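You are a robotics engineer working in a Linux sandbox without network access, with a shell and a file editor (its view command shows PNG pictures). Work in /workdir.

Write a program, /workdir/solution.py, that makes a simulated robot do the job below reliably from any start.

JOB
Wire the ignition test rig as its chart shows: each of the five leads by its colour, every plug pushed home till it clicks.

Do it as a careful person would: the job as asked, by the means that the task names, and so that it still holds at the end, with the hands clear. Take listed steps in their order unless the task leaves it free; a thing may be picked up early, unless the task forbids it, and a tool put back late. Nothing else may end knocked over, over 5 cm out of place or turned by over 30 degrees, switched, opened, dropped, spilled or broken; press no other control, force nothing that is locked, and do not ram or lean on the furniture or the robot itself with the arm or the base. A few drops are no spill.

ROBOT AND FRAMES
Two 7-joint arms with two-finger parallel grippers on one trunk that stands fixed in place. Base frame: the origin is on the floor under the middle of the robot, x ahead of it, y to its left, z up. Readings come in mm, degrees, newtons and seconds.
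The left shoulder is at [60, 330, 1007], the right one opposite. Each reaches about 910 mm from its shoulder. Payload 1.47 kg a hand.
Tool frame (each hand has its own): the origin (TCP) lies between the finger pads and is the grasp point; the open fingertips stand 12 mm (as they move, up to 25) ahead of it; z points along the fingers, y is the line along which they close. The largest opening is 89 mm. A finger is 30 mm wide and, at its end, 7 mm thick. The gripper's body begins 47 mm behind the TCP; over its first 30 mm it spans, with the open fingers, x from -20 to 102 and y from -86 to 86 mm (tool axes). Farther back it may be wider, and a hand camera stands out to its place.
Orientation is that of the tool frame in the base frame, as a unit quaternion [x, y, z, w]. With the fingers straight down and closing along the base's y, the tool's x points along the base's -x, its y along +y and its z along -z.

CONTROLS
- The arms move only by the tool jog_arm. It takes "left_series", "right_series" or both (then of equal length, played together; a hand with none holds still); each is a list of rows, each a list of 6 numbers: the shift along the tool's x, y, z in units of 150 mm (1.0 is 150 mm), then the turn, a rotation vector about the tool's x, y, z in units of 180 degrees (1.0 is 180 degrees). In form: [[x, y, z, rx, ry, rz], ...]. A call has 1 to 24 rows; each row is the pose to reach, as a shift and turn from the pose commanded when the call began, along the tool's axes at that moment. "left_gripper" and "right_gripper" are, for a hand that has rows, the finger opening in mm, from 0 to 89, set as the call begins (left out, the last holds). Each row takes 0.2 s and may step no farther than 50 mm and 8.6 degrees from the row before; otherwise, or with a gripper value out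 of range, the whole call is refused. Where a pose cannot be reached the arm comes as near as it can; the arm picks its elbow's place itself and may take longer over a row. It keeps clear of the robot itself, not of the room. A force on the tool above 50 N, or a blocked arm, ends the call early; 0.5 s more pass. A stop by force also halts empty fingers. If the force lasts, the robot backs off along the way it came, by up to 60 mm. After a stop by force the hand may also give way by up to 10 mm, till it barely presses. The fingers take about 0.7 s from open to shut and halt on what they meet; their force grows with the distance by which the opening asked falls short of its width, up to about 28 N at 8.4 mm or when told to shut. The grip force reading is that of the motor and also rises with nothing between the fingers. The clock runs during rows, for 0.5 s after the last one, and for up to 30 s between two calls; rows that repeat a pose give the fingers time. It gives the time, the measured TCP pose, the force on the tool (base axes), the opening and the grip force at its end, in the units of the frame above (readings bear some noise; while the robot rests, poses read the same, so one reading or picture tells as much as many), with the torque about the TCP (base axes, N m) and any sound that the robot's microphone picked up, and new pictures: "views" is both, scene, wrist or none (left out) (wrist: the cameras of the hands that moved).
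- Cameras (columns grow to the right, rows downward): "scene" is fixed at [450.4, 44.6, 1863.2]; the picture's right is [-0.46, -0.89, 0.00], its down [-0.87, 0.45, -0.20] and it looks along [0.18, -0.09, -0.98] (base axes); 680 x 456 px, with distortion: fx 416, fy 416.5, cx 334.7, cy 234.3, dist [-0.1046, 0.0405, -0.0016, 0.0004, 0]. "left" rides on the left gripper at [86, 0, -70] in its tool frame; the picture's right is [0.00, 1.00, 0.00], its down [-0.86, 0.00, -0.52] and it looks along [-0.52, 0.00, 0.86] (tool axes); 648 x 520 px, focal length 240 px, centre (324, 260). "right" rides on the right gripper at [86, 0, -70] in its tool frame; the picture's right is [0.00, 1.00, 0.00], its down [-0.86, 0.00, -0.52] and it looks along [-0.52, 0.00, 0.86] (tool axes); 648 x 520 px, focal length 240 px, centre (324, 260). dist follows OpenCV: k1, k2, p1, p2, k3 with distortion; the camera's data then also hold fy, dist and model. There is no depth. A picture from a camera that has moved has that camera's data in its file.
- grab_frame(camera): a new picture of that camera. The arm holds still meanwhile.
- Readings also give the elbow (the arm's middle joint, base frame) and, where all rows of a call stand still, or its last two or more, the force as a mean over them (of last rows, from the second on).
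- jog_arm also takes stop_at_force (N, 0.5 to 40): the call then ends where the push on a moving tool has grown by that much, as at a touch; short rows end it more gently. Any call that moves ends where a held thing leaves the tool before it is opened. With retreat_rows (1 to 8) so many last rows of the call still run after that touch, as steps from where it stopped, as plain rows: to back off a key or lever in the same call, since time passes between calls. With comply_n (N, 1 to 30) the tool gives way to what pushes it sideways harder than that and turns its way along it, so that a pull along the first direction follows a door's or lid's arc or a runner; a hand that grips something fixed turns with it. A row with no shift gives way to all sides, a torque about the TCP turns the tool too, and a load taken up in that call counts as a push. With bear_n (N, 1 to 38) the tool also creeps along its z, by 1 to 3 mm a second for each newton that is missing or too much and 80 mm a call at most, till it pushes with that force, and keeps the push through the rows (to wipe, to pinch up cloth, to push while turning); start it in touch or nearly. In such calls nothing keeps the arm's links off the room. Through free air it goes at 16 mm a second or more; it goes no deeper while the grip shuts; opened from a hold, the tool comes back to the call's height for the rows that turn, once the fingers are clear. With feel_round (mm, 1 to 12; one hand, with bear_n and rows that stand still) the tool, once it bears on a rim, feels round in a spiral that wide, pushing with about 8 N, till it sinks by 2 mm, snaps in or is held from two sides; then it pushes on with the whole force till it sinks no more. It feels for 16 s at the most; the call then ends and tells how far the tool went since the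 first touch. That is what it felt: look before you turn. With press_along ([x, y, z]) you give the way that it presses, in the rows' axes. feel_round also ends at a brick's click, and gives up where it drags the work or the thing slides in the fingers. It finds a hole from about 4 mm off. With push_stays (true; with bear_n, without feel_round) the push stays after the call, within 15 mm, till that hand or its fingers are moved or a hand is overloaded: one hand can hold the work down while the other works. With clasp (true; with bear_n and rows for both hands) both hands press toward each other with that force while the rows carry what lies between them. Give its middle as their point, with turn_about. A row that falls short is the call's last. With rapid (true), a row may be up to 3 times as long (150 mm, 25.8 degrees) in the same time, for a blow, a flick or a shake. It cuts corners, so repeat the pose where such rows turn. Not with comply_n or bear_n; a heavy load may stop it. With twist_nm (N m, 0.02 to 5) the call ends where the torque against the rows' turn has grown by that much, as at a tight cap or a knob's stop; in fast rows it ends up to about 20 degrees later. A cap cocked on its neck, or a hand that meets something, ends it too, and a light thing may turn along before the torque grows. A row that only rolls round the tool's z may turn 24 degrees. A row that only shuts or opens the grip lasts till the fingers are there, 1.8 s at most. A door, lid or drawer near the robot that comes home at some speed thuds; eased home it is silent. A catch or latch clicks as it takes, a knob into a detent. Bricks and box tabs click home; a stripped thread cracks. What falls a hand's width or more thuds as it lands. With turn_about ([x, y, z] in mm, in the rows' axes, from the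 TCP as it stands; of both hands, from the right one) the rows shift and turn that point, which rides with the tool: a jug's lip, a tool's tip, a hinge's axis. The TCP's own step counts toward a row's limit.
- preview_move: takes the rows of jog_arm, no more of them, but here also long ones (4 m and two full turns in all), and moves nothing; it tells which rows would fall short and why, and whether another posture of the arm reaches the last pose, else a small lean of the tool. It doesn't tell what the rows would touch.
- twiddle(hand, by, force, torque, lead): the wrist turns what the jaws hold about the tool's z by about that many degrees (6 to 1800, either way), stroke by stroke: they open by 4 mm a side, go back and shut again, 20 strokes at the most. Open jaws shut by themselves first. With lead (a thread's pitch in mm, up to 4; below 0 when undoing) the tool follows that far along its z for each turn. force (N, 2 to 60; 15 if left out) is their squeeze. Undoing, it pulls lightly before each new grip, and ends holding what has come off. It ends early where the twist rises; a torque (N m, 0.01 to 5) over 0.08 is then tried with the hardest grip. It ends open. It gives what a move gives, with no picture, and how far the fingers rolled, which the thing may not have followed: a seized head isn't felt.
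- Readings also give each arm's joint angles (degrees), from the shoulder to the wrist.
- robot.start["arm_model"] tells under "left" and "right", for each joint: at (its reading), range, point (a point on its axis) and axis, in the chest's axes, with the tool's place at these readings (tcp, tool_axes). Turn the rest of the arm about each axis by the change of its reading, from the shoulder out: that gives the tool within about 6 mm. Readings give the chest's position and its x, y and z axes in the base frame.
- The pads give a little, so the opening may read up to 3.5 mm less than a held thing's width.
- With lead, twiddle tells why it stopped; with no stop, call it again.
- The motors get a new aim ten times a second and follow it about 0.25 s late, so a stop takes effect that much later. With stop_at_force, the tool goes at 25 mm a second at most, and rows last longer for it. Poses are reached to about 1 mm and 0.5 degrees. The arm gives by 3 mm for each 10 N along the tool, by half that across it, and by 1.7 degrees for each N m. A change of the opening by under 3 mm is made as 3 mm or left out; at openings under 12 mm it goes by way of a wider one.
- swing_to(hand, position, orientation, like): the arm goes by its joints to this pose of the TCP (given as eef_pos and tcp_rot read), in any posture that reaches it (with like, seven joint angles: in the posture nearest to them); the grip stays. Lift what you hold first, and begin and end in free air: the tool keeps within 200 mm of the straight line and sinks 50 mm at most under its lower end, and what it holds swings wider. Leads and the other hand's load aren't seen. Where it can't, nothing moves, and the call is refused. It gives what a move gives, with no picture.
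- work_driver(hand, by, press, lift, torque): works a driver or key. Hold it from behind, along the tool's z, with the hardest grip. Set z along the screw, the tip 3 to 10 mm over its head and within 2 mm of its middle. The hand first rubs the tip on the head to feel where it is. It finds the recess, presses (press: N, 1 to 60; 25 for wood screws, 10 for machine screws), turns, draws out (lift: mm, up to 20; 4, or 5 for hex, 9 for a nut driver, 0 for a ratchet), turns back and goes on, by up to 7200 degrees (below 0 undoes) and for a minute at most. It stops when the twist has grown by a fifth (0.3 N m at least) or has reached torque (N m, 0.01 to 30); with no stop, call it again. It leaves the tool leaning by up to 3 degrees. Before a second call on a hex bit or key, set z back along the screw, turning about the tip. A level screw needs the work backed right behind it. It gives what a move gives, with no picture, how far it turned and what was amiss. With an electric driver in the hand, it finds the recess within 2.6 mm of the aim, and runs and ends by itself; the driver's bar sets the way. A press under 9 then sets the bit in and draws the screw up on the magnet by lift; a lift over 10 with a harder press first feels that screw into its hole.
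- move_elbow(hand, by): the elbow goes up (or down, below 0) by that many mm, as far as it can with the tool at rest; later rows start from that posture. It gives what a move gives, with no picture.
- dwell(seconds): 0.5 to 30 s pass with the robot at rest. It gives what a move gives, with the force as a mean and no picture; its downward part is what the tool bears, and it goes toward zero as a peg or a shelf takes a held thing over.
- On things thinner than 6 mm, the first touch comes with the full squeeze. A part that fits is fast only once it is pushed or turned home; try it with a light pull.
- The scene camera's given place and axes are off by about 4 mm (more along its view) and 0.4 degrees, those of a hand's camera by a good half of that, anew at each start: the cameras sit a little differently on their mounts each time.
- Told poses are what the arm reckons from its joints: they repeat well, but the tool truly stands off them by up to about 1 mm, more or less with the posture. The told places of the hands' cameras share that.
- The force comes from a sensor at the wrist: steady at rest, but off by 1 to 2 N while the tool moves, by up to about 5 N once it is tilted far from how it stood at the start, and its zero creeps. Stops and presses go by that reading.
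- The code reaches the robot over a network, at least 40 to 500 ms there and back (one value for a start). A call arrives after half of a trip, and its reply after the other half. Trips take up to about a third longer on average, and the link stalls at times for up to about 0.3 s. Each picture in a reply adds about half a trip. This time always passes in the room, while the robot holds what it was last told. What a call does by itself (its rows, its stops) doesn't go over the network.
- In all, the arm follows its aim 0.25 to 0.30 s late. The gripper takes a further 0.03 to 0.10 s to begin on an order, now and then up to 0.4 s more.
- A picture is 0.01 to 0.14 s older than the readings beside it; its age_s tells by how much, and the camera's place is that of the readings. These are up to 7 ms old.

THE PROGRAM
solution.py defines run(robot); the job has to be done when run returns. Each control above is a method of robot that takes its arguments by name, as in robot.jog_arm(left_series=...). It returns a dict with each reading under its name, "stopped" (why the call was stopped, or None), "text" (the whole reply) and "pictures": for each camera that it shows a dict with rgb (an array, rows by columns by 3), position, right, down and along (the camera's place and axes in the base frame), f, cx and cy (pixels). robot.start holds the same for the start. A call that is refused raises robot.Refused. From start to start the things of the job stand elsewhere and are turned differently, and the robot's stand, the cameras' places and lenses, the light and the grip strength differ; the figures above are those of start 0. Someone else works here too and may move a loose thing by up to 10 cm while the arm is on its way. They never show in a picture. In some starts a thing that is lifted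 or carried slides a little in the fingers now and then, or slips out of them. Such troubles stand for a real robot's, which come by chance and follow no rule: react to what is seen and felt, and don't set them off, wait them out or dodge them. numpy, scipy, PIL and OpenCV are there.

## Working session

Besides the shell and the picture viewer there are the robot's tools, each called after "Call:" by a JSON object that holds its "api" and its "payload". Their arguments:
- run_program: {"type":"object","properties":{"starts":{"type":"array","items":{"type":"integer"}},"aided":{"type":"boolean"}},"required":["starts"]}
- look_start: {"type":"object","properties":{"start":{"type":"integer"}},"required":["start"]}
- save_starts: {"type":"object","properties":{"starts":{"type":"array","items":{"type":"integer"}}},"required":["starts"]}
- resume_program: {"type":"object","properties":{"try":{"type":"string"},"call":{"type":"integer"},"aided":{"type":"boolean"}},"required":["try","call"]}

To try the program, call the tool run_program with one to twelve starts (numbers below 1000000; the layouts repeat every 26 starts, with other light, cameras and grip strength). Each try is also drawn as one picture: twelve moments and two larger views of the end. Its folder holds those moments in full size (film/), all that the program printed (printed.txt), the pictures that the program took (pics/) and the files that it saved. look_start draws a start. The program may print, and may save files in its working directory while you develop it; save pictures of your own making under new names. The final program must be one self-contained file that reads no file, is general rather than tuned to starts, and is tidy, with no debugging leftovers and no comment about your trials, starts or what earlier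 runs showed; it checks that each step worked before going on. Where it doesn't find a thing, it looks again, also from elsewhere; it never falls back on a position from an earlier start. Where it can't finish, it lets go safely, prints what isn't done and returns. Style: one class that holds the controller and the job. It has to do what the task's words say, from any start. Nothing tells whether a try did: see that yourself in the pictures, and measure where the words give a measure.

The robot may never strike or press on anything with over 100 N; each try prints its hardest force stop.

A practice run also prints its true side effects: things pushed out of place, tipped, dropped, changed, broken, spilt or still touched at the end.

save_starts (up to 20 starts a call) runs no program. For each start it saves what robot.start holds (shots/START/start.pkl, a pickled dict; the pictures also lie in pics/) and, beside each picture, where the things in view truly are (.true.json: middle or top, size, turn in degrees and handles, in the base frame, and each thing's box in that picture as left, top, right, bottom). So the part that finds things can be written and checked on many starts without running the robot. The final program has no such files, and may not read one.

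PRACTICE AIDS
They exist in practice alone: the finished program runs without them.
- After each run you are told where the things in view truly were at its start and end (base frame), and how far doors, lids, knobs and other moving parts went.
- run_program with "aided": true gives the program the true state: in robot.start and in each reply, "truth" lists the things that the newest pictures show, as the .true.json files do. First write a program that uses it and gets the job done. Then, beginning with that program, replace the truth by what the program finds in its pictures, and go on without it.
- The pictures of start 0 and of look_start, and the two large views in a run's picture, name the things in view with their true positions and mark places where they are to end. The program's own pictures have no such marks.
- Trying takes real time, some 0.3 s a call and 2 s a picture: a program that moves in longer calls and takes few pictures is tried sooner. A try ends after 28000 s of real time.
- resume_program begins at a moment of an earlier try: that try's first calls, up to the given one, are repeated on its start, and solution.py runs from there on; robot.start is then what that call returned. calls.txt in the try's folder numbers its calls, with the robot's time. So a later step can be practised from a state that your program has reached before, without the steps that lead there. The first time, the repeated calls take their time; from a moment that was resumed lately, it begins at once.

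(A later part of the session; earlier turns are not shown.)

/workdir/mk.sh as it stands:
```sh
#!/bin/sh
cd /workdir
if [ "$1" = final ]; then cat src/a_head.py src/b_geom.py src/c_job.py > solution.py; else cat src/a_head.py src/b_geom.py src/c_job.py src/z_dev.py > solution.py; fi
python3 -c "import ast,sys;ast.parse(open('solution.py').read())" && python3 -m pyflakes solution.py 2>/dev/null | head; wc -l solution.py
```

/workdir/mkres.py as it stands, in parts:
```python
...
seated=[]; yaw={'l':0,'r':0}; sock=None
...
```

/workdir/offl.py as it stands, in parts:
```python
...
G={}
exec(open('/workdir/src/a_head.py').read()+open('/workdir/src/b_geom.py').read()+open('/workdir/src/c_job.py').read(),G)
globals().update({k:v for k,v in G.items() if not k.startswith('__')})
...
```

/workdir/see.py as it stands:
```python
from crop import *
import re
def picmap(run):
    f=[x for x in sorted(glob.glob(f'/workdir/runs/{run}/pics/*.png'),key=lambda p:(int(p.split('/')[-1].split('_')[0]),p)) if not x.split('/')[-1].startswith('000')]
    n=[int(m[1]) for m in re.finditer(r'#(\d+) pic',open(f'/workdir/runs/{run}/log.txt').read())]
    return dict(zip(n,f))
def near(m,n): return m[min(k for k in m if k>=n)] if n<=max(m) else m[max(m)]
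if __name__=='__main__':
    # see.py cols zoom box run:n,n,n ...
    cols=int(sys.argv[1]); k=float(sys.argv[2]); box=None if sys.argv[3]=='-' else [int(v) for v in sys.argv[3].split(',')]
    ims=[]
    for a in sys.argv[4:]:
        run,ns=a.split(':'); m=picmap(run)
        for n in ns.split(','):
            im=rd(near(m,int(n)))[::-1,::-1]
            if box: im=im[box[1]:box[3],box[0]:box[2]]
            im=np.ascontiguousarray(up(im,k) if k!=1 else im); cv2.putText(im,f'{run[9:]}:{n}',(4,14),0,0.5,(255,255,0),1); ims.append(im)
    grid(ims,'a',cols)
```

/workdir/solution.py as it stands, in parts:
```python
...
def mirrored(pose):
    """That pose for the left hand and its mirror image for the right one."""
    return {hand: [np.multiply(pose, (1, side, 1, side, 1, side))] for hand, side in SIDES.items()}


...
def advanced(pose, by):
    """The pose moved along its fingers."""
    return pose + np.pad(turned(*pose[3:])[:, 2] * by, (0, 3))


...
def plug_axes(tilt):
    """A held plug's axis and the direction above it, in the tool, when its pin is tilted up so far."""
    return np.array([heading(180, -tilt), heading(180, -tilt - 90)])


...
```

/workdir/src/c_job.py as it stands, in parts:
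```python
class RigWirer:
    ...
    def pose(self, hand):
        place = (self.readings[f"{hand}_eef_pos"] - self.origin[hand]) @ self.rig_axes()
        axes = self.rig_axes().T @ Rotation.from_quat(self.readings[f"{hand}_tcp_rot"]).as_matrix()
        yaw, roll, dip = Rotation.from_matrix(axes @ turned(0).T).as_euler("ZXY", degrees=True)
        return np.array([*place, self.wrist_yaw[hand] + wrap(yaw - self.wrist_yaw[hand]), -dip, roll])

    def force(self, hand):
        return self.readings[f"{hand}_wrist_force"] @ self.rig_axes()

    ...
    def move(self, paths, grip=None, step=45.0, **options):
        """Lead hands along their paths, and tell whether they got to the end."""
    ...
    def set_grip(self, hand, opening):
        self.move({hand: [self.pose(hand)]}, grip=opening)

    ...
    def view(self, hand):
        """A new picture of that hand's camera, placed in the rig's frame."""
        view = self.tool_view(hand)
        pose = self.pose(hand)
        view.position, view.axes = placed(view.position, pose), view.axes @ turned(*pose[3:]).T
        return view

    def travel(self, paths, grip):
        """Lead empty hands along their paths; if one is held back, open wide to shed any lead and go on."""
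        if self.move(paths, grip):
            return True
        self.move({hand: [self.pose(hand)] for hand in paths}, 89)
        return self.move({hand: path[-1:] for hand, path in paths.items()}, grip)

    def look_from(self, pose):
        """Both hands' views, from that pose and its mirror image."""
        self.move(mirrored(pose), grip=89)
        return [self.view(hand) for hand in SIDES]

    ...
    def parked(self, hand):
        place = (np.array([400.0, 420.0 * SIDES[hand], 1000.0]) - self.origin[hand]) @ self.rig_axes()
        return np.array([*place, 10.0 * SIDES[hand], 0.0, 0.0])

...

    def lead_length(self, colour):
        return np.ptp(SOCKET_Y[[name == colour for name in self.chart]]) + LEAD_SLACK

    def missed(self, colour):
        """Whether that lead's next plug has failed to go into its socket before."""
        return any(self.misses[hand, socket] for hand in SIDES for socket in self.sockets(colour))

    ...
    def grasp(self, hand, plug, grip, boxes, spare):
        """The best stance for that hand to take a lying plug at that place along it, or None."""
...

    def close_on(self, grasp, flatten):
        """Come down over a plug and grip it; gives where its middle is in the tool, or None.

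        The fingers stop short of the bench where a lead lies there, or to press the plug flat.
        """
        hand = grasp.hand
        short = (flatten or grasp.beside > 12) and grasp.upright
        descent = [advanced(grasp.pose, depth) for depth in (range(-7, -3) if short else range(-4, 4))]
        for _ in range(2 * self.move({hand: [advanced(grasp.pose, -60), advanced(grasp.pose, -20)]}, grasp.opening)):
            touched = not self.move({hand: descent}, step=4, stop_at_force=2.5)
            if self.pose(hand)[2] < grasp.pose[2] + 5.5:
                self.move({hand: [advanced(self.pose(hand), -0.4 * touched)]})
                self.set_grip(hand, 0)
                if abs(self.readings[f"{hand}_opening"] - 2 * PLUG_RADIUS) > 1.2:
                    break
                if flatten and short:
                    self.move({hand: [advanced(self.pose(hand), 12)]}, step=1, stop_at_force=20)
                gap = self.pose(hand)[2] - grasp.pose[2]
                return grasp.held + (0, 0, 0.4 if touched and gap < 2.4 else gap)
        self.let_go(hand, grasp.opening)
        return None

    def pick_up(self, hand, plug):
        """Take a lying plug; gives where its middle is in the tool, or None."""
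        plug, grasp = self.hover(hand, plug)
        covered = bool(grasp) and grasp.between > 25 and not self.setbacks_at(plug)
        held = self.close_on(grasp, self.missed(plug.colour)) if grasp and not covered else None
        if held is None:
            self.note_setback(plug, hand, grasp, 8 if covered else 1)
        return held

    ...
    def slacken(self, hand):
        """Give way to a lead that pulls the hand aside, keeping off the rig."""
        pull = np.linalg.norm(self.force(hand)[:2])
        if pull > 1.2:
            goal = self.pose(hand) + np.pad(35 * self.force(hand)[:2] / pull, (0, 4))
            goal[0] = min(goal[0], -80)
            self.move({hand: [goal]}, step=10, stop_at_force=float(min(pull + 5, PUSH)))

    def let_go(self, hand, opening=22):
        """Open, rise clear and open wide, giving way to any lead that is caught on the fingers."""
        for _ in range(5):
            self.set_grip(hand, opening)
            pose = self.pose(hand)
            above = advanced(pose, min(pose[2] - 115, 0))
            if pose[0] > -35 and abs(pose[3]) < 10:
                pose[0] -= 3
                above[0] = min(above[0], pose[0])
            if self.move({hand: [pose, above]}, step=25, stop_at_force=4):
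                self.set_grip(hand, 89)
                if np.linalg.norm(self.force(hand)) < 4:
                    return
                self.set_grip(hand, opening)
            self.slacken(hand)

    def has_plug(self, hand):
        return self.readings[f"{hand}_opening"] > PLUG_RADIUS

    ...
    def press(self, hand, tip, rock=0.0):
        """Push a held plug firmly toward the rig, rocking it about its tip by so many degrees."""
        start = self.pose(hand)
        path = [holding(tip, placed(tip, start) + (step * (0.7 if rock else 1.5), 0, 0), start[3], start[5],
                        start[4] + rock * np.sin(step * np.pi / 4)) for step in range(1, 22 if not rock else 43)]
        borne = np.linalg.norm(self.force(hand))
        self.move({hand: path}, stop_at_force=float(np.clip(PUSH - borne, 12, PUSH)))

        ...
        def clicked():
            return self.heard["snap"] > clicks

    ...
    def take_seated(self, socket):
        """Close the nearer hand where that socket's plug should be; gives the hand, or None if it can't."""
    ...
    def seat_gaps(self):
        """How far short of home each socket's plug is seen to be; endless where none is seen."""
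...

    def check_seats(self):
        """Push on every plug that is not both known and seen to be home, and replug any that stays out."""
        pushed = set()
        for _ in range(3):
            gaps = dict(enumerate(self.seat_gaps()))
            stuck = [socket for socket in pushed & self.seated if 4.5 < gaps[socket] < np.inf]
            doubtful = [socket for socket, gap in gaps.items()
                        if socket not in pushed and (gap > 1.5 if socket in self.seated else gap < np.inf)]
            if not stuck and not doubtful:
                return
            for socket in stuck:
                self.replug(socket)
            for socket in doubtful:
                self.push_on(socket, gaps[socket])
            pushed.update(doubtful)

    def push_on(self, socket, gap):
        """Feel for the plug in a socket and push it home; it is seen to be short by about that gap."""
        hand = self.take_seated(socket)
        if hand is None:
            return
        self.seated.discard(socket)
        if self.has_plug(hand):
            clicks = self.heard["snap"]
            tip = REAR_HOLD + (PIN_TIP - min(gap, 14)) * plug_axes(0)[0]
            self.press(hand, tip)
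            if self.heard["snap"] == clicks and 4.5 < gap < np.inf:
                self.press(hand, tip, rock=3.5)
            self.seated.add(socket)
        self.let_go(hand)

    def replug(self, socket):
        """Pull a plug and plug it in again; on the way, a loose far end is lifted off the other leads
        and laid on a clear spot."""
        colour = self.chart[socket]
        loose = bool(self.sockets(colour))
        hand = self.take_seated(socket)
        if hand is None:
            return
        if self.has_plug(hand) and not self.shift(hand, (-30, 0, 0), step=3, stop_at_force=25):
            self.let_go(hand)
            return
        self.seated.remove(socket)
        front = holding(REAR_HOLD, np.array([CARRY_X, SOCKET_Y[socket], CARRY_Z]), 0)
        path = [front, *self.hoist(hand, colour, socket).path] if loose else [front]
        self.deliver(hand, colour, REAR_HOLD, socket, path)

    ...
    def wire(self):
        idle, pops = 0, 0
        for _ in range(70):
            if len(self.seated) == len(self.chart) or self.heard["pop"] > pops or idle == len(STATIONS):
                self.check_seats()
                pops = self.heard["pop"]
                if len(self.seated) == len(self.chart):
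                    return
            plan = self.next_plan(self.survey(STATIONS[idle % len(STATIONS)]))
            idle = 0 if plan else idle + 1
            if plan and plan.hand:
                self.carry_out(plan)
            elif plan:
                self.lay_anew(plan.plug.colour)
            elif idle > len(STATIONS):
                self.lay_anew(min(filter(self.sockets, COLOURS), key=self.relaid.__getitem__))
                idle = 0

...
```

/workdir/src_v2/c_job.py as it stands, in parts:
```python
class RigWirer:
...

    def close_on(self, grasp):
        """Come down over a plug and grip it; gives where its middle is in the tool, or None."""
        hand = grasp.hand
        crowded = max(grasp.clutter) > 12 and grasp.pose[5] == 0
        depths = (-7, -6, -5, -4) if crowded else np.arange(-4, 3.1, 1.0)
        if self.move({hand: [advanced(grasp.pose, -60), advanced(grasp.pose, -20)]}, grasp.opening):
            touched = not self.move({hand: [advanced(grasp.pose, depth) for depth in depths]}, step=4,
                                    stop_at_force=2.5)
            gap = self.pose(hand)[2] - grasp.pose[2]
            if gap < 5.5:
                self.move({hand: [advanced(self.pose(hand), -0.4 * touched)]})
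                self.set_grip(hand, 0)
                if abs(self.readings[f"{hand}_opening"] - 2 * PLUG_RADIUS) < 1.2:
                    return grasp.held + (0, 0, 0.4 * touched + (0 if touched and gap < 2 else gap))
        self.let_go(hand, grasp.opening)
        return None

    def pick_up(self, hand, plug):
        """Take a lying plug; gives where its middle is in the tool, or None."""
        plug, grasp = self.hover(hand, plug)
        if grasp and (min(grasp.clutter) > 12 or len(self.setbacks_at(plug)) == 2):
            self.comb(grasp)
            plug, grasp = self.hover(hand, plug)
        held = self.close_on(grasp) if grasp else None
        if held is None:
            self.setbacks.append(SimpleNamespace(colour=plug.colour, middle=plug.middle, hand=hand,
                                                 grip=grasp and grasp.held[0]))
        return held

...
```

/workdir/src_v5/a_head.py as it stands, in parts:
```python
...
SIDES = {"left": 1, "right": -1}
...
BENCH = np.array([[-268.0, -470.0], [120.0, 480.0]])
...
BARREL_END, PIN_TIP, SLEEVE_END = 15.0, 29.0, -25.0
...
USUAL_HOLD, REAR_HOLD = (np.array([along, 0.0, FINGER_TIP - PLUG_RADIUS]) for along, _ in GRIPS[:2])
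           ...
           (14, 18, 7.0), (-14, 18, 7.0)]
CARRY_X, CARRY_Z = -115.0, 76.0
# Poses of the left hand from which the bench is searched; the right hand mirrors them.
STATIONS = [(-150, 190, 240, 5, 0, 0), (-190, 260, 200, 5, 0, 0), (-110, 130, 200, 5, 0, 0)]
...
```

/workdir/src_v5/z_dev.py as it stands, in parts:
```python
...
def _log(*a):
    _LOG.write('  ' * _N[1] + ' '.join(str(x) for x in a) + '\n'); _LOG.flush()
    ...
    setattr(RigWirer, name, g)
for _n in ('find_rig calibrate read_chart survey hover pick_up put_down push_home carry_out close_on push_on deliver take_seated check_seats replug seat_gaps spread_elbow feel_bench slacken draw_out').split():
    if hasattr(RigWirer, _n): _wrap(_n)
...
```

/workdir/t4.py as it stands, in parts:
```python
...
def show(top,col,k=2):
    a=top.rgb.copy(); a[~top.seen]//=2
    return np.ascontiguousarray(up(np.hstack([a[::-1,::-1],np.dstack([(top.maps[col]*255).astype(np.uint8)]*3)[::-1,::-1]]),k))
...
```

View /workdir/v/a.png

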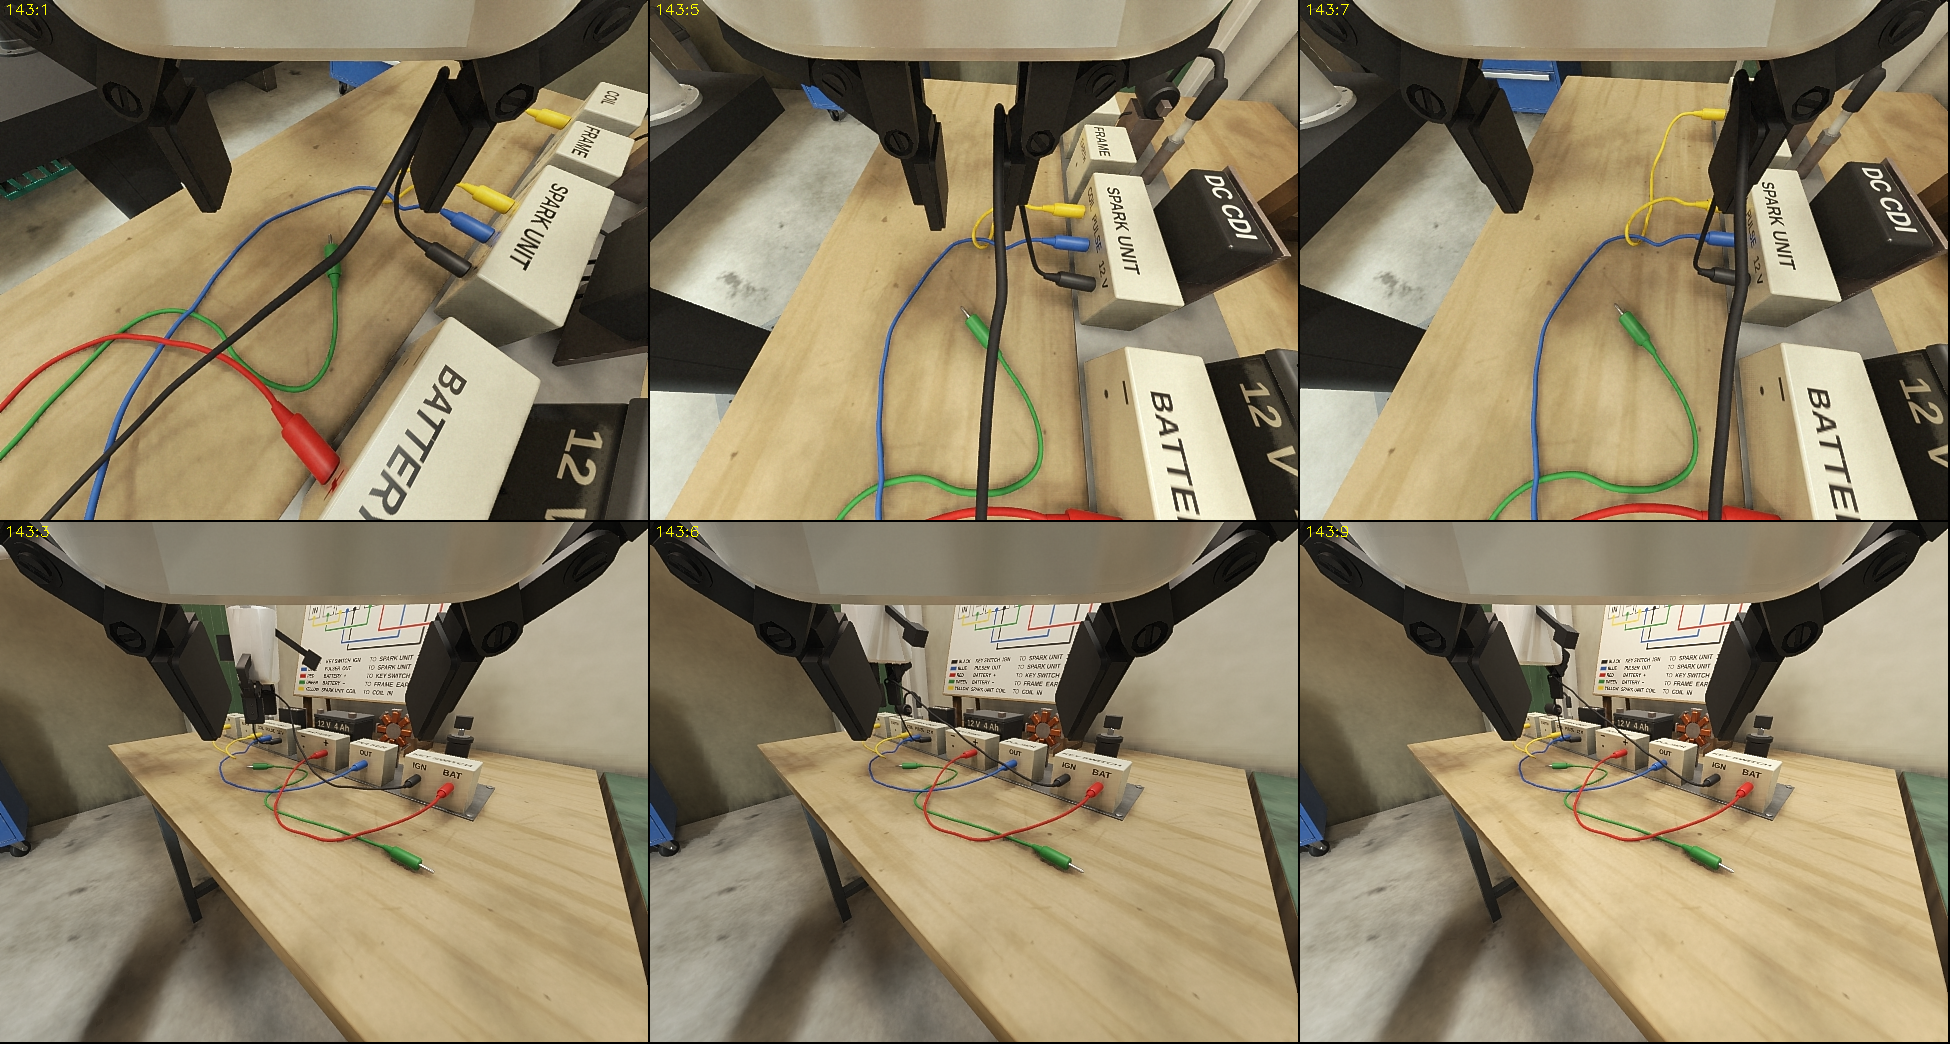

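```bash
cd /workdir && cat > /tmp/e1.py <<'E'
start=w.pose('left')
ok=w.move({'left':[np.array([-150,190,240,5,0,0.])]}, 24, step=25, stop_at_force=6)
_log('torque', w.readings['left_torque'])
w.move({'left':[start]}, 89, step=25, stop_at_force=6)
p=start.copy(); p[5]=-45
w.move({'left':[p]}, 89, step=25, stop_at_force=6)
w.view('left')
p[2]=260
ok=w.move({'left':[p]}, 89, step=25, stop_at_force=6)
_log('torque', w.readings['left_torque'], ok)
w.view('left')
ok=w.move({'left':[np.array([-150,190,240,5,0,0.])]}, 24, step=25, stop_at_force=6)
w.view('left')
E
python3 mkres.py 023_start143 502 /tmp/e1.py
```

```text
[0, 2, 3, 4, 6, 7, 8, 9] {'l': 132.2, 'r': -10.0}
```

Call:
{"api": "resume_program", "payload": {"try": "023_start143", "call": 502}}

```text
start 143: the program ran to its end; ended at 1274 s after 9 calls; force stops 0; side effects: none; picture: runs/025_start143/film.png
truly, at the start (base frame, mm): black lead middle [570.0, 70.0, 746.0]; black plug middle [613.0, 334.0, 746.0], turned -27.0 degrees; black plug middle [566.0, -201.0, 746.0], turned 174.0 degrees; blue lead middle [606.0, -124.0, 744.0]; blue plug middle [553.0, 116.0, 747.0], turned 5.0 degrees; blue plug middle [681.0, -359.0, 746.0], turned 15.0 degrees; red lead middle [600.0, 193.0, 744.0]; red plug middle [642.0, 412.0, 746.0], turned -4.0 degrees; red plug middle [569.0, -28.0, 747.0], turned -152.0 degrees; green lead middle [613.0, -106.0, 742.0]; green plug middle [635.0, 117.0, 746.0], turned 2.0 degrees; green plug middle [589.0, -330.0, 746.0], turned -176.0 degrees; yellow lead middle [676.0, 157.0, 743.0]; yellow plug middle [687.0, 351.0, 746.0], turned -4.0 degrees; yellow plug middle [663.0, -37.0, 746.0], turned 176.0 degrees
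truly, at the end (base frame, mm): black lead middle [663.0, -58.0, 786.0]; black plug middle [711.0, 75.0, 777.0], turned -89.0 degrees; black plug middle [712.0, -249.0, 777.0], turned 89.0 degrees; blue lead middle [607.0, -3.0, 752.0]; blue plug middle [712.0, 115.0, 777.0], turned -91.0 degrees; blue plug middle [712.0, -158.0, 777.0], turned 93.0 degrees; red lead middle [604.0, -176.0, 755.0]; red plug middle [712.0, -67.0, 777.0], turned -91.0 degrees; red plug middle [712.0, -294.0, 777.0], turned 90.0 degrees; green lead middle [613.0, -113.0, 743.0]; green plug middle [638.0, 35.0, 747.0], turned 46.0 degrees; green plug middle [591.0, -303.0, 747.0], turned 0.0 degrees; yellow lead middle [646.0, 204.0, 757.0]; yellow plug middle [712.0, 320.0, 777.0], turned -91.0 degrees; yellow plug middle [712.0, 155.0, 777.0], turned -90.0 degrees
seated 8
```

```bash
cd /workdir && d=$(ls -d runs/*_start143 | tail -1); cat $d/log.txt | cut -c1-220; python3 see.py 3 1 - $(basename $d):4,6,8
```

```text
#1 t1250 l [-98.1  52.2 145.8  97.6  -0.3   0.2] F[1.9, -0.9, -4.0] o24.4 t_force=6 gripper=24.0 
torque [-0.01, 0.12, -0.04]
#2 t1254 l [-79.4   1.1 116.7 132.5  -0.1  -0.2] F[0.5, -0.3, 0.2] o88.4 t_force=6 gripper=89.0 
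#3 t1256 l [-79.1   0.3 114.5 133.   -0.3 -45.2] F[0.5, -0.5, 0.6] o88.4 t_force=6 gripper=89.0 
#4 pic left
#5 t1263 l [-79.5   1.3 259.9 131.9  -0.  -45.2] F[0.5, -0.6, 0.4] o88.4 t_force=6 gripper=89.0 
torque [0.01, 0.07, 0.12] True
#6 pic left
#7 t1272 l [-141.   166.2  242.8   20.9   -0.5   -5.4] F[0.4, -0.1, 0.4] o24.4 t_force=6 gripper=24.0 
#8 t1274 l [-150.5  189.7  240.1    5.3    0.1   -0.1] F[0.3, -0.2, 0.2] o24.4 t_force=6 gripper=24.0 
#9 pic left
```

View /workdir/v/a.png

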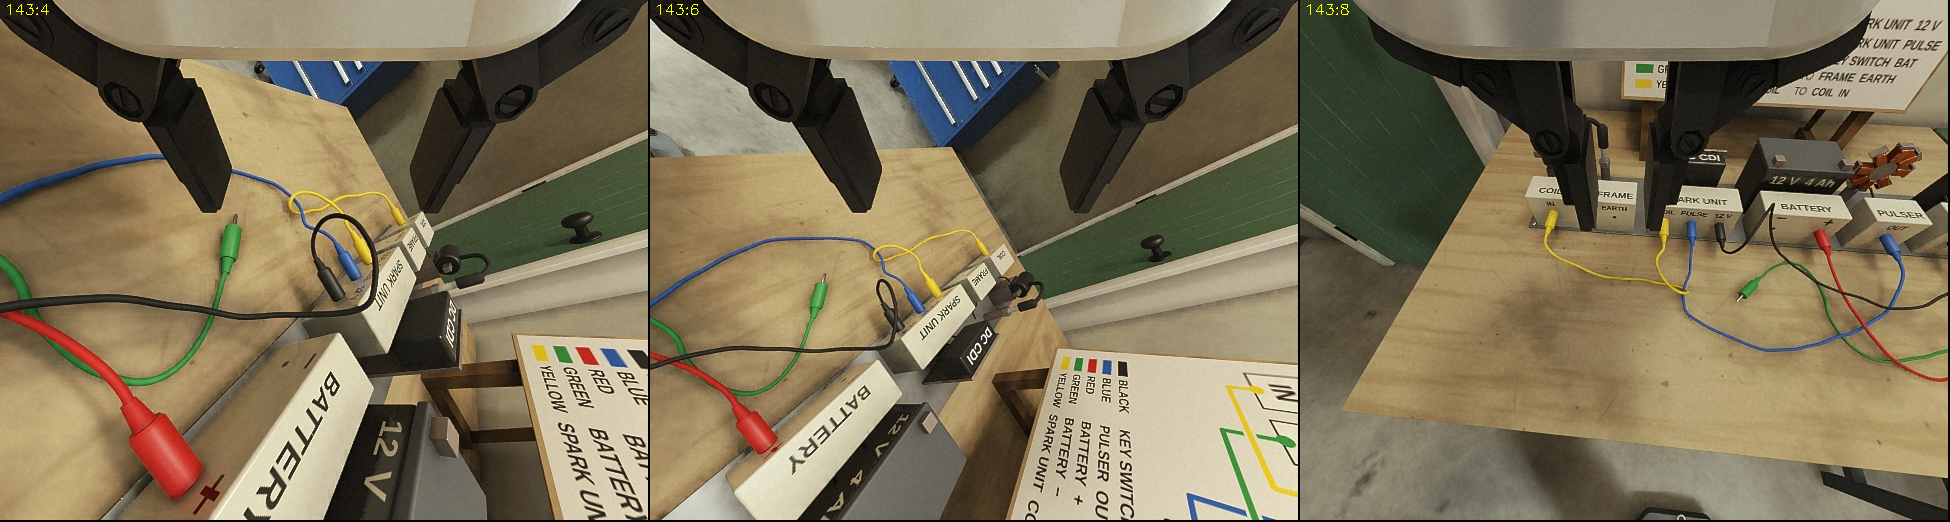

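```bash
cd /workdir && python3 summ.py '023_start13*' -b | cut -c1-150; python3 summ.py '023_start1[45][47]' -b | cut -c1-150
```

```text
== 023_start132 t 860 | seated 10
  #33 yellow(-49,216,87 q0.83 c[0, 12, 106]) l>0 H:q0.88 L-5 c[6, 110] NOGRIP
  #44 green(-107,-342,-89 q0.83 c[0, 0, 0]) r>5 HOIST H:q0.87 z19.1 t0.8 OK
  #66 blue(-69,191,60 q0.82 c[87, 0, 0]) l>3 H:q0.88 G-13 c[0, 19] z23.4 t-0.5 OK
  #84 yellow(-49,216,87 q0.82 c[1, 0, 0]) l>0 HOIST H:q0.89 L-5 G-13 z20.6 t0.4 OK
  #140 yellow(-167,118,-62 q0.86 c[48, 1, 0]) r>2 H:q0.89 G21 z19.1 DOWN +Er
  #175 red(-126,-8,-86 q0.85 c[0, 0, 0]) r>9 H:q0.77 G13 z19.1 DOWN
  #190 red(-118,-49,-84 q0.84 c[0, 0, 0]) r>9 H:q0.85 z19.1 t1.5 OK +Er
  #211 red(-145,70,82 q0.66 c[48, 14, 45]) l>6 H:q0.70 G21 z19.1 DOWN slack
  #227 red(-111,-19,70 q0.73 c[17, 9, 81]) l>6 H:q0.67 G-21 c[29, 59]
  #232 REPLUG [9] TAKE[9] POP t-0.5X OK slack
  #252 CHECK_SEATS [] [-0.5 0.2 -0.2 0. inf -0.2 inf -0.2 inf 0.5]
  #312 CHECK_SEATS [] [-0.5 0.2 -0.2 0. 0.5 0. 0.5 -0.2 0.5 0. ]
== 023_start133 t 783 | seated 10
  #105 red(-121,-3,-82 q0.69 c[0, 26, 38]) r>9 H:q0.65 G21 c[0, 35] z22.4 DOWN
  #156 black(-198,200,86 q0.80 c[0, 0, 0]) l>4 H:q0.85 z19.1 t0.1 OK +Er
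  #176 red(-168,73,98 q0.79 c[0, 40, 95]) l>6 H:q0.85 c[62, 93]
  #200 CHECK_SEATS [] [-1. -0.8 -1. inf 0. -0.5 inf inf 1. 1.5]
  #207 red(-212,0,55 q0.82 c[39, 0, 0]) r>6 H:q0.87 G-13 c[0, 21] z22.9 t-1.0 t-0.7 feel OK
  #231 blue(-184,124,80 q0.83 c[15, 35, 0]) l>3 H:q0.88 G21 c[4, 88] z23. DOWN
  #281 CHECK_SEATS [] [-1. -0.8 -0.5 -0.5 0.5 0. 1. 0. 0.5 1. ]
== 023_start134 t 1041 | seated 10
  #71 blue(-99,177,87 q0.76 c[41, 77, 66]) l>3 H:q0.75 G13 z19.1 LOST slack
  #84 black(-138,-214,-82 q0.61 c[0, 0, 36]) r>8 H:q0.81 G-13 c[0, 13] z23. t-1.1 OK
  #120 green(-173,-345,-84 q0.81 c[0, 0, 0]) r>5 HOIST H:q0.86 z19.1 t-0.1 OK +Er
  #162 red(-156,28,-166 q0.83 c[14, 10, 45]) r>9 H:q0.86 c[22, 95] NOGRIP
  #175 red(-184,431,97 q0.87 c[0, 0, 0]) l>6 HOIST H:q0.88 z19.1 t3.9 OK +El
  #217 blue(-126,-309,-90 q0.49 c[97, 0, 0]) r>7 HOIST H:q0.68 NOGRIP
  #228 blue(-127,-328,-94 q0.58 c[93, 24, 47]) r>7 HOIST H:q0.71 G21 z19.1 DOWN
  #245 blue(-89,-231,2 q0.84 c[0, 1, 0]) r>7 H:q0.87 G21 z19.1 DOWN
  #260 blue(-87,-244,-10 q0.83 c[0, 0, 0]) r>7 H:q0.87 c[4, 32] z23.4 t-4.5X t1.8 t6.7 MISS DOWN
  #297 blue(-235,106,48 q0.84 c[0, 0, 0]) l>3 H:q0.88 G-13 z22.4 t-0.7 OK
  #316 blue(-87,-241,-25 q0.85 c[0, 0, 0]) r>7 H:q0.88 G-13 z21.6 t-2.2 t-2.2 feel OK
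  #340 CHECK_SEATS [] [ 0. 0. -0.2 0. 0. 0.2 0.5 0.5 1. 0.5]
== 023_start135 t 891 | seated 10
  #90 green(-64,-159,-68 q0.78 c[203, 22, 0]) r>5 H:q0.87 L5 G21 c[12, 164] NOGRIP
  #118 CHECK_SEATS [] [-1. -0.2 -1. inf inf inf inf inf inf inf]
  #125 green(-178,-144,-84 q0.82 c[78, 0, 0]) r>5 H:q0.87 c[0, 95] NOGRIP
  #136 red(-76,-189,-89 q0.75 c[0, 0, 0]) r>9 H:q0.84 z19.1 t3.2 t0.7 feel OK
  #160 red(-130,71,80 q0.78 c[0, 0, 0]) l>6 H:q0.87 z16.1 t-2.6 t-2.9 feel OK
  #185 blue(-223,-260,-88 q0.84 c[0, 0, 0]) r>7 H:q0.87 z19.1 t3.6 t1.0 feel OK
  #227 green(-179,-144,-84 q0.83 c[97, 3, 70]) r>5 H:q0.87 G-13 c[1, 113] NOGRIP
  #238 black(-200,-150,-87 q0.75 c[0, 0, 141]) r>8 H:q0.80 c[0, 157] NOGRIP
  #249 green(-179,-144,-84 q0.83 c[90, 3, 72]) r>5 H:q0.86 G-21 c[0, 80] NOGRIP
  #277 CHECK_SEATS [] [ 0. 0.2 -0.2 0. inf inf -0.5 -0.2 inf 0. ]
  #284 green(-206,-19,-65 q0.84 c[0, 11, 39]) r>5 H:q0.85 G-13 c[4, 79] z23. t3.2 t1.4 feel OK +Er
  #310 black(-200,-152,-90 q0.77 c[0, 0, 0]) r>8 H:q0.82 G-13 z19.1 t-1.4 OK
  #346 CHECK_SEATS [] [-0.4 0.9 -0.6 -0.1 0.6 -0.1 0.1 0.1 0.6 -0.4]
== 023_start136 t 886 | seated 10
  #51 yellow(-71,-4,-66 q0.82 c[78, 25, 0]) r>2 H:q0.88 c[13, 68] z22.7 t6.8 t6.8 t6.8 feel OK
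  #77 green(-96,192,136 q0.84 c[0, 0, 0]) l>1 H:q0.79 c[0, 15] z22.3 t-17.2X t-16.7X t-16.2X feel MISS DOWN
  #116 green(-93,-155,-74 q0.82 c[0, 0, 0]) r>5 H:q0.87 G-13 z22.3 t-0.6 OK
  #174 black(-218,210,101 q0.73 c[82, 55, 0]) l>4 H:q0.76 G13  o16.0 NOGRIP +El
  #206 red(-145,69,82 q0.76 c[0, 36, 132]) l>6 H:q0.83 G21 c[0, 97] z22.5 DOWN slack
  #223 red(-98,-11,69 q0.78 c[0, 0, 0]) l>6 H:q0.71 G21 z19.1 DOWN slack
  #239 red(-87,-47,64 q0.64 c[39, 54, 2]) l>6 H:q0.60 c[83, 55]
  #262 CHECK_SEATS [] [-0.5 0. -1. inf inf -0.2 inf inf 0. 0. ]
  #287 black(-220,207,101 q0.78 c[142, 31, 0]) l>4 H:q0.78 G21 z19.1 DOWN
  #321 blue(-195,172,112 q0.83 c[0, 0, 0]) l>3 H:q0.88 z19.1 t0.2 OK +Er
  #360 CHECK_SEATS [] [-0.5 0.5 -0.5 -0.2 0.5 -0.5 -0.5 0.2 1. 0.5]
== 023_start137 t 848 | seated 10
  #33 black(-60,-312,-83 q0.73 c[0, 0, 0]) r>8 H:q0.83 z19.1 t-2.9X t-2.9X OK
  #56 black(-121,212,102 q0.78 c[0, 1, 0]) l>4 H:q0.83 z19.1 t-0.1 t0.3 feel OK
  #82 red(-127,-43,-96 q0.81 c[3, 0, 1]) r>9 H:q0.81 c[74, 57]
  #87 yellow(-80,301,97 q0.85 c[71, 1, 0]) l>0 H:q0.89 c[0, 126] z23.2 t-3.6 t-1.4 feel OK
  #111 yellow(-86,-1,-61 q0.87 c[0, 0, 0]) r>2 H:q0.89 z19.1 slack DOWN slack
  #182 blue(-174,206,84 q0.86 c[0, 0, 176]) l>3 H:q0.89 c[0, 160] z22.7 t-1.8 OK +El
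  #202 red(-64,395,83 q0.84 c[0, 0, 0]) l>6 HOIST H:q0.87 z19.1 t1.1 t1.1 feel OK +El
  #231 red(-202,180,71 q0.78 c[0, 0, 0]) r>9 H:q0.86 z19.1 t-0.7 OK +Er
  #252 yellow(-123,78,14 q0.77 c[27, 10, 2]) l>2 H:q0.82 G13 c[0, 165]  o2.8 slack NOGRIP
  #283 CHECK_SEATS [] [1. 1.5 inf 0.5 1. 0.5 0.5 0.2 1. 0.5]
  #307 CHECK_SEATS [] [ 1.5 1.5 1. 0.8 2. 0.2 0. -0.2 0.5 0. ] TAKE[4] [ 1. 2.2 0.8 1. 2. 0.5 0.5 -0.2 0.5 0. ] TAKE[1] [1.5 1.8 1. 0.8 1.5 0. 0. 0. 0
== 023_start138 t 812 | seated 10
  #51 yellow(-72,2,-60 q0.86 c[0, 0, 0]) r>2 H:q0.88 c[0, 14] z23.7 LOST slack
  #64 green(-4,-417,-75 q0.75 c[0, 0, 0]) r>5 HOIST H:q0.84 z19.1 t0.5 OK +Er
  #124 blue(-106,132,79 q0.77 c[3, 0, 0]) l>3 H:q0.88 c[3, 96] z22.4 t-1.5 t-1.5 feel OK
  #184 black(-106,221,82 q0.57 c[19, 111, 35]) l>4 H:q0.78 G21 z19.1 DOWN slack
  #200 black(-115,187,86 q0.56 c[0, 31, 37]) l>4 H:q0.81 z19.1 slack DOWN slack
  #217 red(-156,-196,-73 q0.75 c[0, 1, 15]) r>9 H:q0.86 G21 c[0, 68] z22.9 DOWN
  #232 red(-165,-231,-74 q0.77 c[0, 0, 0]) r>9 H:q0.86 z19.1 t0.2 OK +Er
  #270 REPLUG [8] TAKE[8] POP t-0.4 t-0.4 feel OK
  #294 CHECK_SEATS [] [-0.5 0. 0. 0.2 inf 0. 0. 0.2 1.5 0.5]
  #301 black(-185,28,20 q0.81 c[34, 0, 0]) r>4 H:q0.81 G-13 c[0, 28] z22.4 t-1.1 OK
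  #319 CHECK_SEATS [] [-0.5 -0.2 0. 0.2 1. 0. 0.5 0.5 2. 1. ] TAKE[8] [-0.5 0. 0.2 0. 1. 0. 0.5 0.5 1. 0.5]
== 023_start139 t 1029 | seated 10
  #33 yellow(-28,381,89 q0.85 c[0, 0, 0]) l>0 HOIST H:q0.89 z19.1 t3.1 t0.8 OK
  #58 yellow(-200,123,-50 q0.86 c[56, 12, 0]) l>2 H:q0.88 G21 z19.1 DOWN
  #110 black(-125,211,78 q0.77 c[0, 1, 0]) l>4 H:q0.85 z19.1 slack DOWN slack
  #182 CHECK_SEATS [] [ 0.5 inf 0.5 0.2 inf inf inf -0.5 0. inf]
  #208 green(-110,154,82 q0.73 c[63, 103, 101]) l>1 H:q0.77 G13 z19.1 DOWN slack
  #224 red(-251,9,164 q0.83 c[0, 0, 0]) r>9 H:q0.84 z15.9 t-1.9 t-2.2 feel OK
  #269 green(-100,152,84 q0.72 c[67, 54, 0]) l>1 H:q0.71 G13 z19.1 DOWN
  #284 green(-88,192,83 q0.82 c[0, 0, 0]) l>1 H:q0.88 z19.1 t0.1 OK +El
  #304 green(-108,-181,-80 q0.67 c[39, 99, 39]) r>5 H:q0.72 G21 z16.6 DOWN slack
  #338 CHECK_SEATS [] [ 0.5 0.8 0.2 -0.2 1. inf 0. -0.2 0. -0.5]
  #363 CHECK_SEATS [] [ 1. 1. 0.8 0.5 1.5 0.5 0. -0.5 0. -0.5]
== 023_start144 t 713 | seated 10
  #52 yellow(-58,-3,-64 q0.86 c[180, 0, 0]) l>2 H:q0.89 L5 G21 z20.6 DOWN +El
  #71 yellow(-105,96,-35 q0.85 c[0, 0, 0]) l>2 H:q0.88 z19.1 t2.7 t0.0 feel OK
  #132 blue(-143,-239,-90 q0.84 c[22, 0, 0]) r>7 H:q0.88 G-13 z19.1 t0.1 OK
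  #150 blue(-189,252,102 q0.84 c[12, 0, 0]) l>3 H:q0.88 c[3, 51] z22.8 t-2.4 t-2.0 feel OK
  #175 green(-205,83,96 q0.82 c[15, 0, 0]) l>1 H:q0.86 c[0, 68] z22.4 t-3.1 t-2.4 feel OK +El
  #201 green(-188,-168,-86 q0.81 c[0, 10, 83]) r>5 H:q0.85 G-13 c[20, 96] z22.8 t-1.0X OK
  #219 black(-181,398,90 q0.73 c[0, 0, 0]) l>4 HOIST H:q0.83 z19.1 t-1.8 OK
  #240 black(-215,380,71 q0.76 c[0, 0, 0]) l>8 H:q0.81 z19.1 t0.4 t-1.1 OK
  #266 CHECK_SEATS [] [ 0.2 0.8 -1. 0. 1.2 0. -0.2 -0.2 0.8 -0.2]
== 023_start147 t 914 | seated 10
  #33 red(-123,-50,-98 q0.81 c[0, 0, 0]) r>9 H:q0.85 G21 c[8, 125] z22.3 DOWN
  #67 red(-109,77,73 q0.83 c[70, 14, 0]) l>6 H:q0.86 c[25, 34] NOGRIP
  #115 red(-119,75,89 q0.83 c[110, 22, 0]) l>6 H:q0.86 G13 z19.1 DOWN
  #166 green(-157,-162,-85 q0.82 c[63, 1, 0]) r>5 H:q0.87 c[0, 65] z22.7 slack DOWN slack
  #183 green(-113,-106,-66 q0.82 c[0, 0, 0]) r>5 H:q0.78 G13 z19.1 DOWN
  #198 green(-88,-111,-64 q0.82 c[0, 0, 0]) r>5 H:q0.83 c[16, 52] z22.7 slack DOWN +El
  #271 CHECK_SEATS [] [ 0. 0.5 -0.2 0. inf inf 0.5 -0.2 inf 0.5]
  #296 black(-142,-256,-100 q0.71 c[0, 0, 0]) r>8 H:q0.82 z19.1 t0.4 OK +Er
  #335 CHECK_SEATS [] [ 0. 0.2 -0.2 0. 0.5 -0.5 0.5 -0.2 0.5 0.5]
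== 023_start154 t 741 | seated 10
  #52 yellow(-98,-7,-66 q0.86 c[140, 26, 0]) r>2 H:q0.89 G21 c[1, 18] z22.9 DOWN
  #105 green(-123,-164,-76 q0.84 c[71, 62, 0]) r>5 H:q0.88 G4 c[10, 86] z23.1 DOWN
  #157 red(-131,68,77 q0.83 c[0, 0, 0]) l>6 H:q0.87 z16.1 slack DOWN slack
  #174 black(-118,-264,-79 q0.79 c[8, 0, 0]) r>8 H:q0.84 z19.1 t-0.7 OK +Er
  #194 black(-208,201,94 q0.79 c[0, 0, 0]) l>4 H:q0.83 z19.1 t2.5 OK +El
  #269 CHECK_SEATS [] [-0.5 0.2 -0.8 -0.5 0.5 -0.2 inf 0. 1. 0.5]
  #276 red(-229,-83,54 q0.74 c[0, 0, 0]) l>6 H:q0.83 z16.1 t-2.3 t-1.6 feel OK
  #299 CHECK_SEATS [] [ 0. 0. -0.8 -0.8 0.5 -0.5 0. -0.2 0. 0. ]
```

```bash
cd /workdir && python3 - <<'E'
p='src/c_job.py'; s=open(p).read()
def rep(a,b):
    global s
    assert s.count(a)==1,(s.count(a),a)
    s=s.replace(a,b)
def between(a,b,new):
    global s
    i=s.index(a); j=s.index(b,i); s=s[:i]+new+s[j:]
between('    def travel(self','    def look_from(','''    def travel(self, paths, grip):
        """Lead empty hands along their paths; if one is held back, free it and go on."""
        if self.move(paths, grip):
            return True
        if self.readings["stopped"]:
            self.let_go(max(paths, key=lambda hand: np.linalg.norm(self.force(hand))))
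        return self.move({hand: path[-1:] for hand, path in paths.items()}, grip)

''')
rep('''    def close_on(self, grasp, flatten):''','''    def close_on(self, grasp):''')
rep('''where a lead lies there, or to press the plug flat.''','''where a lead lies there.''')
rep('''(flatten or grasp.beside > 12) and grasp.upright''','''grasp.beside > 12 and grasp.upright''')
rep('''                if flatten and short:
                    self.move({hand: [advanced(self.pose(hand), 12)]}, step=1, stop_at_force=20)
''','')
rep('''self.close_on(grasp, self.missed(plug.colour)) if''','''self.close_on(grasp) if''')
between('    def let_go(self','    def has_plug(','''    def rise(self, hand, opening):
        """Open a little, rise, open wide and go on up till any lead caught on the fingers must be felt."""
        self.set_grip(hand, opening)
        pose = self.pose(hand)
        above = advanced(pose, min(pose[2] - LOW_Z, 0))
        if pose[0] > -35 and abs(pose[3]) < 10:
            pose[0] -= 3
            above[0] = min(above[0], pose[0])
        if not self.move({hand: [pose, above]}, step=25, stop_at_force=4):
            return False
        self.set_grip(hand, 89)
        if np.linalg.norm(self.force(hand)) > 4:
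            self.set_grip(hand, opening)
            return False
        clear = above + 0.4 * (mirrored(STATIONS[0])[hand][0] - above)
        clear[2:4] = max(above[2], CLEAR_Z), above[3]
        return self.move({hand: [clear]}, step=25, stop_at_force=4) or not self.readings["stopped"]

    def let_go(self, hand, opening=22):
        """Let go and rise clear. A lead that is caught on the fingers is given slack and tipped off them,
        or at last drawn away from the rig till it slides off or its plug comes out."""
        for roll in (0, 45, -45, 0, 45, -45):
            if self.rise(hand, opening):
                return
            self.slacken(hand)
            x, y, _, yaw, _, _ = self.pose(hand)
            if roll:
                path = [np.array([min(x, -100), y, LOW_Z, yaw, 0, turn]) for turn in (0, roll)]
                self.move({hand: path}, 89, step=25, stop_at_force=6)
        self.move({hand: [np.array([BENCH[0, 0], y, LOW_Z, yaw, 0, 0])]}, 89, step=25, stop_at_force=30)

''')
between('    def check_seats(self','    def replug(','''    def check_seats(self):
        """Push on each plug that may not be home, and replug any that stays out. Once all are in,
        each gets that push, as a tug on its lead can draw it back by less than the cameras show."""
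        pushed = set()
        for _ in range(3):
            gaps = dict(enumerate(self.seat_gaps()))
            stuck = [socket for socket in pushed & self.seated if 4.5 < gaps[socket] < np.inf]
            doubtful = [socket for socket, gap in gaps.items() if socket not in pushed
                        and (gap > 1.5 or self.all_seated() if socket in self.seated else gap < np.inf)]
            if not stuck and not doubtful:
                return
            for socket in doubtful:
                if not self.push_on(socket, gaps[socket]):
                    stuck.append(socket)
            for socket in stuck:
                self.replug(socket)
            pushed.update(doubtful)

    def push_on(self, socket, gap):
        """Feel for the plug in a socket and push it home; it is seen to be short by about that gap.
        Gives False for a plug that is there but has never clicked."""
        hand = self.take_seated(socket)
        if hand is None:
            return True
        there, clicks = self.has_plug(hand), self.heard["snap"]
        if there:
            tip = REAR_HOLD + (PIN_TIP - min(gap, 14)) * plug_axes(0)[0]
            self.press(hand, tip)
            if self.heard["snap"] == clicks and 4.5 < gap < np.inf:
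                self.press(hand, tip, rock=3.5)
            if self.heard["snap"] > clicks:
                self.seated.add(socket)
        else:
            self.seated.discard(socket)
        self.let_go(hand)
        return socket in self.seated or not there

''')
rep('''        self.seated.remove(socket)
''','''        self.seated.discard(socket)
''')
rep('''            if len(self.seated) == len(self.chart) or self.heard["pop"] > pops or idle == len(STATIONS):
                self.check_seats()
                pops = self.heard["pop"]
                if len(self.seated) == len(self.chart):
                    return
''','''            if self.all_seated() or self.heard["pop"] > pops or idle == len(STATIONS):
                self.check_seats()
                pops = self.heard["pop"]
                if self.all_seated():
                    return
''')
rep('''                idle = 0

    def do_job''','''                idle = 0
        self.check_seats()

    def do_job''')
rep('''    def lead_length(self''','''    def all_seated(self):
        return len(self.seated) == len(self.chart)

    def lead_length(self''')
open(p,'w').write(s)
p='src/a_head.py'; s=open(p).read()
rep('''CARRY_X, CARRY_Z = -115.0, 76.0
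''','''# A plug is carried along the rig so far from it and so high.
CARRY_X, CARRY_Z = -115.0, 76.0
# Heights at which a hand is above the sockets, and above the reach of a lead that is plugged in.
LOW_Z, CLEAR_Z = 115.0, 220.0
''')
open(p,'w').write(s)
p='src/z_dev.py'; s=open(p).read()
rep("slacken draw_out'","slacken draw_out rise'")
open(p,'w').write(s)
E
cat > /tmp/e1.py <<'E'
w.let_go('left')
w.wire()
w.move({hand: [w.parked(hand)] for hand in SIDES})
E
python3 mkres.py 023_start143 499 /tmp/e1.py; python3 -m pyflakes solution.py | grep -v "import\|redefin"
```

```text
[0, 2, 3, 4, 6, 7, 8, 9] {'l': 132.2, 'r': -10.0}
python3.13: No module named pyflakes
```

Call:
{"api": "resume_program", "payload": {"try": "023_start143", "call": 499}}

```text
start 143: the program ran to its end; ended at 1727 s after 182 calls; force stops 0; side effects: none; picture: runs/026_start143/film.png
truly, at the start (base frame, mm): black lead middle [570.0, 70.0, 746.0]; black plug middle [613.0, 334.0, 746.0], turned -27.0 degrees; black plug middle [566.0, -201.0, 746.0], turned 174.0 degrees; blue lead middle [606.0, -124.0, 744.0]; blue plug middle [553.0, 116.0, 747.0], turned 5.0 degrees; blue plug middle [681.0, -359.0, 746.0], turned 15.0 degrees; red lead middle [600.0, 193.0, 744.0]; red plug middle [642.0, 412.0, 746.0], turned -4.0 degrees; red plug middle [569.0, -28.0, 747.0], turned -152.0 degrees; green lead middle [613.0, -106.0, 742.0]; green plug middle [635.0, 117.0, 746.0], turned 2.0 degrees; green plug middle [589.0, -330.0, 746.0], turned -176.0 degrees; yellow lead middle [676.0, 157.0, 743.0]; yellow plug middle [687.0, 351.0, 746.0], turned -4.0 degrees; yellow plug middle [663.0, -37.0, 746.0], turned 176.0 degrees
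truly, at the end (base frame, mm): black lead middle [658.0, -50.0, 777.0]; black plug middle [712.0, 75.0, 777.0], turned -91.0 degrees; blue lead middle [607.0, -3.0, 751.0]; blue plug middle [712.0, 115.0, 777.0], turned -91.0 degrees; blue plug middle [712.0, -158.0, 777.0], turned 105.0 degrees; red lead middle [614.0, -156.0, 754.0]; red plug middle [712.0, -67.0, 777.0], turned -102.0 degrees; red plug middle [712.0, -294.0, 777.0], turned 93.0 degrees; green lead middle [605.0, 107.0, 754.0]; green plug middle [712.0, 228.0, 777.0], turned -93.0 degrees; green plug middle [712.0, -2.0, 777.0], turned -98.0 degrees; yellow lead middle [647.0, 204.0, 757.0]; yellow plug middle [712.0, 320.0, 777.0], turned -94.0 degrees; yellow plug middle [712.0, 155.0, 777.0], turned -91.0 degrees
seated 10
```

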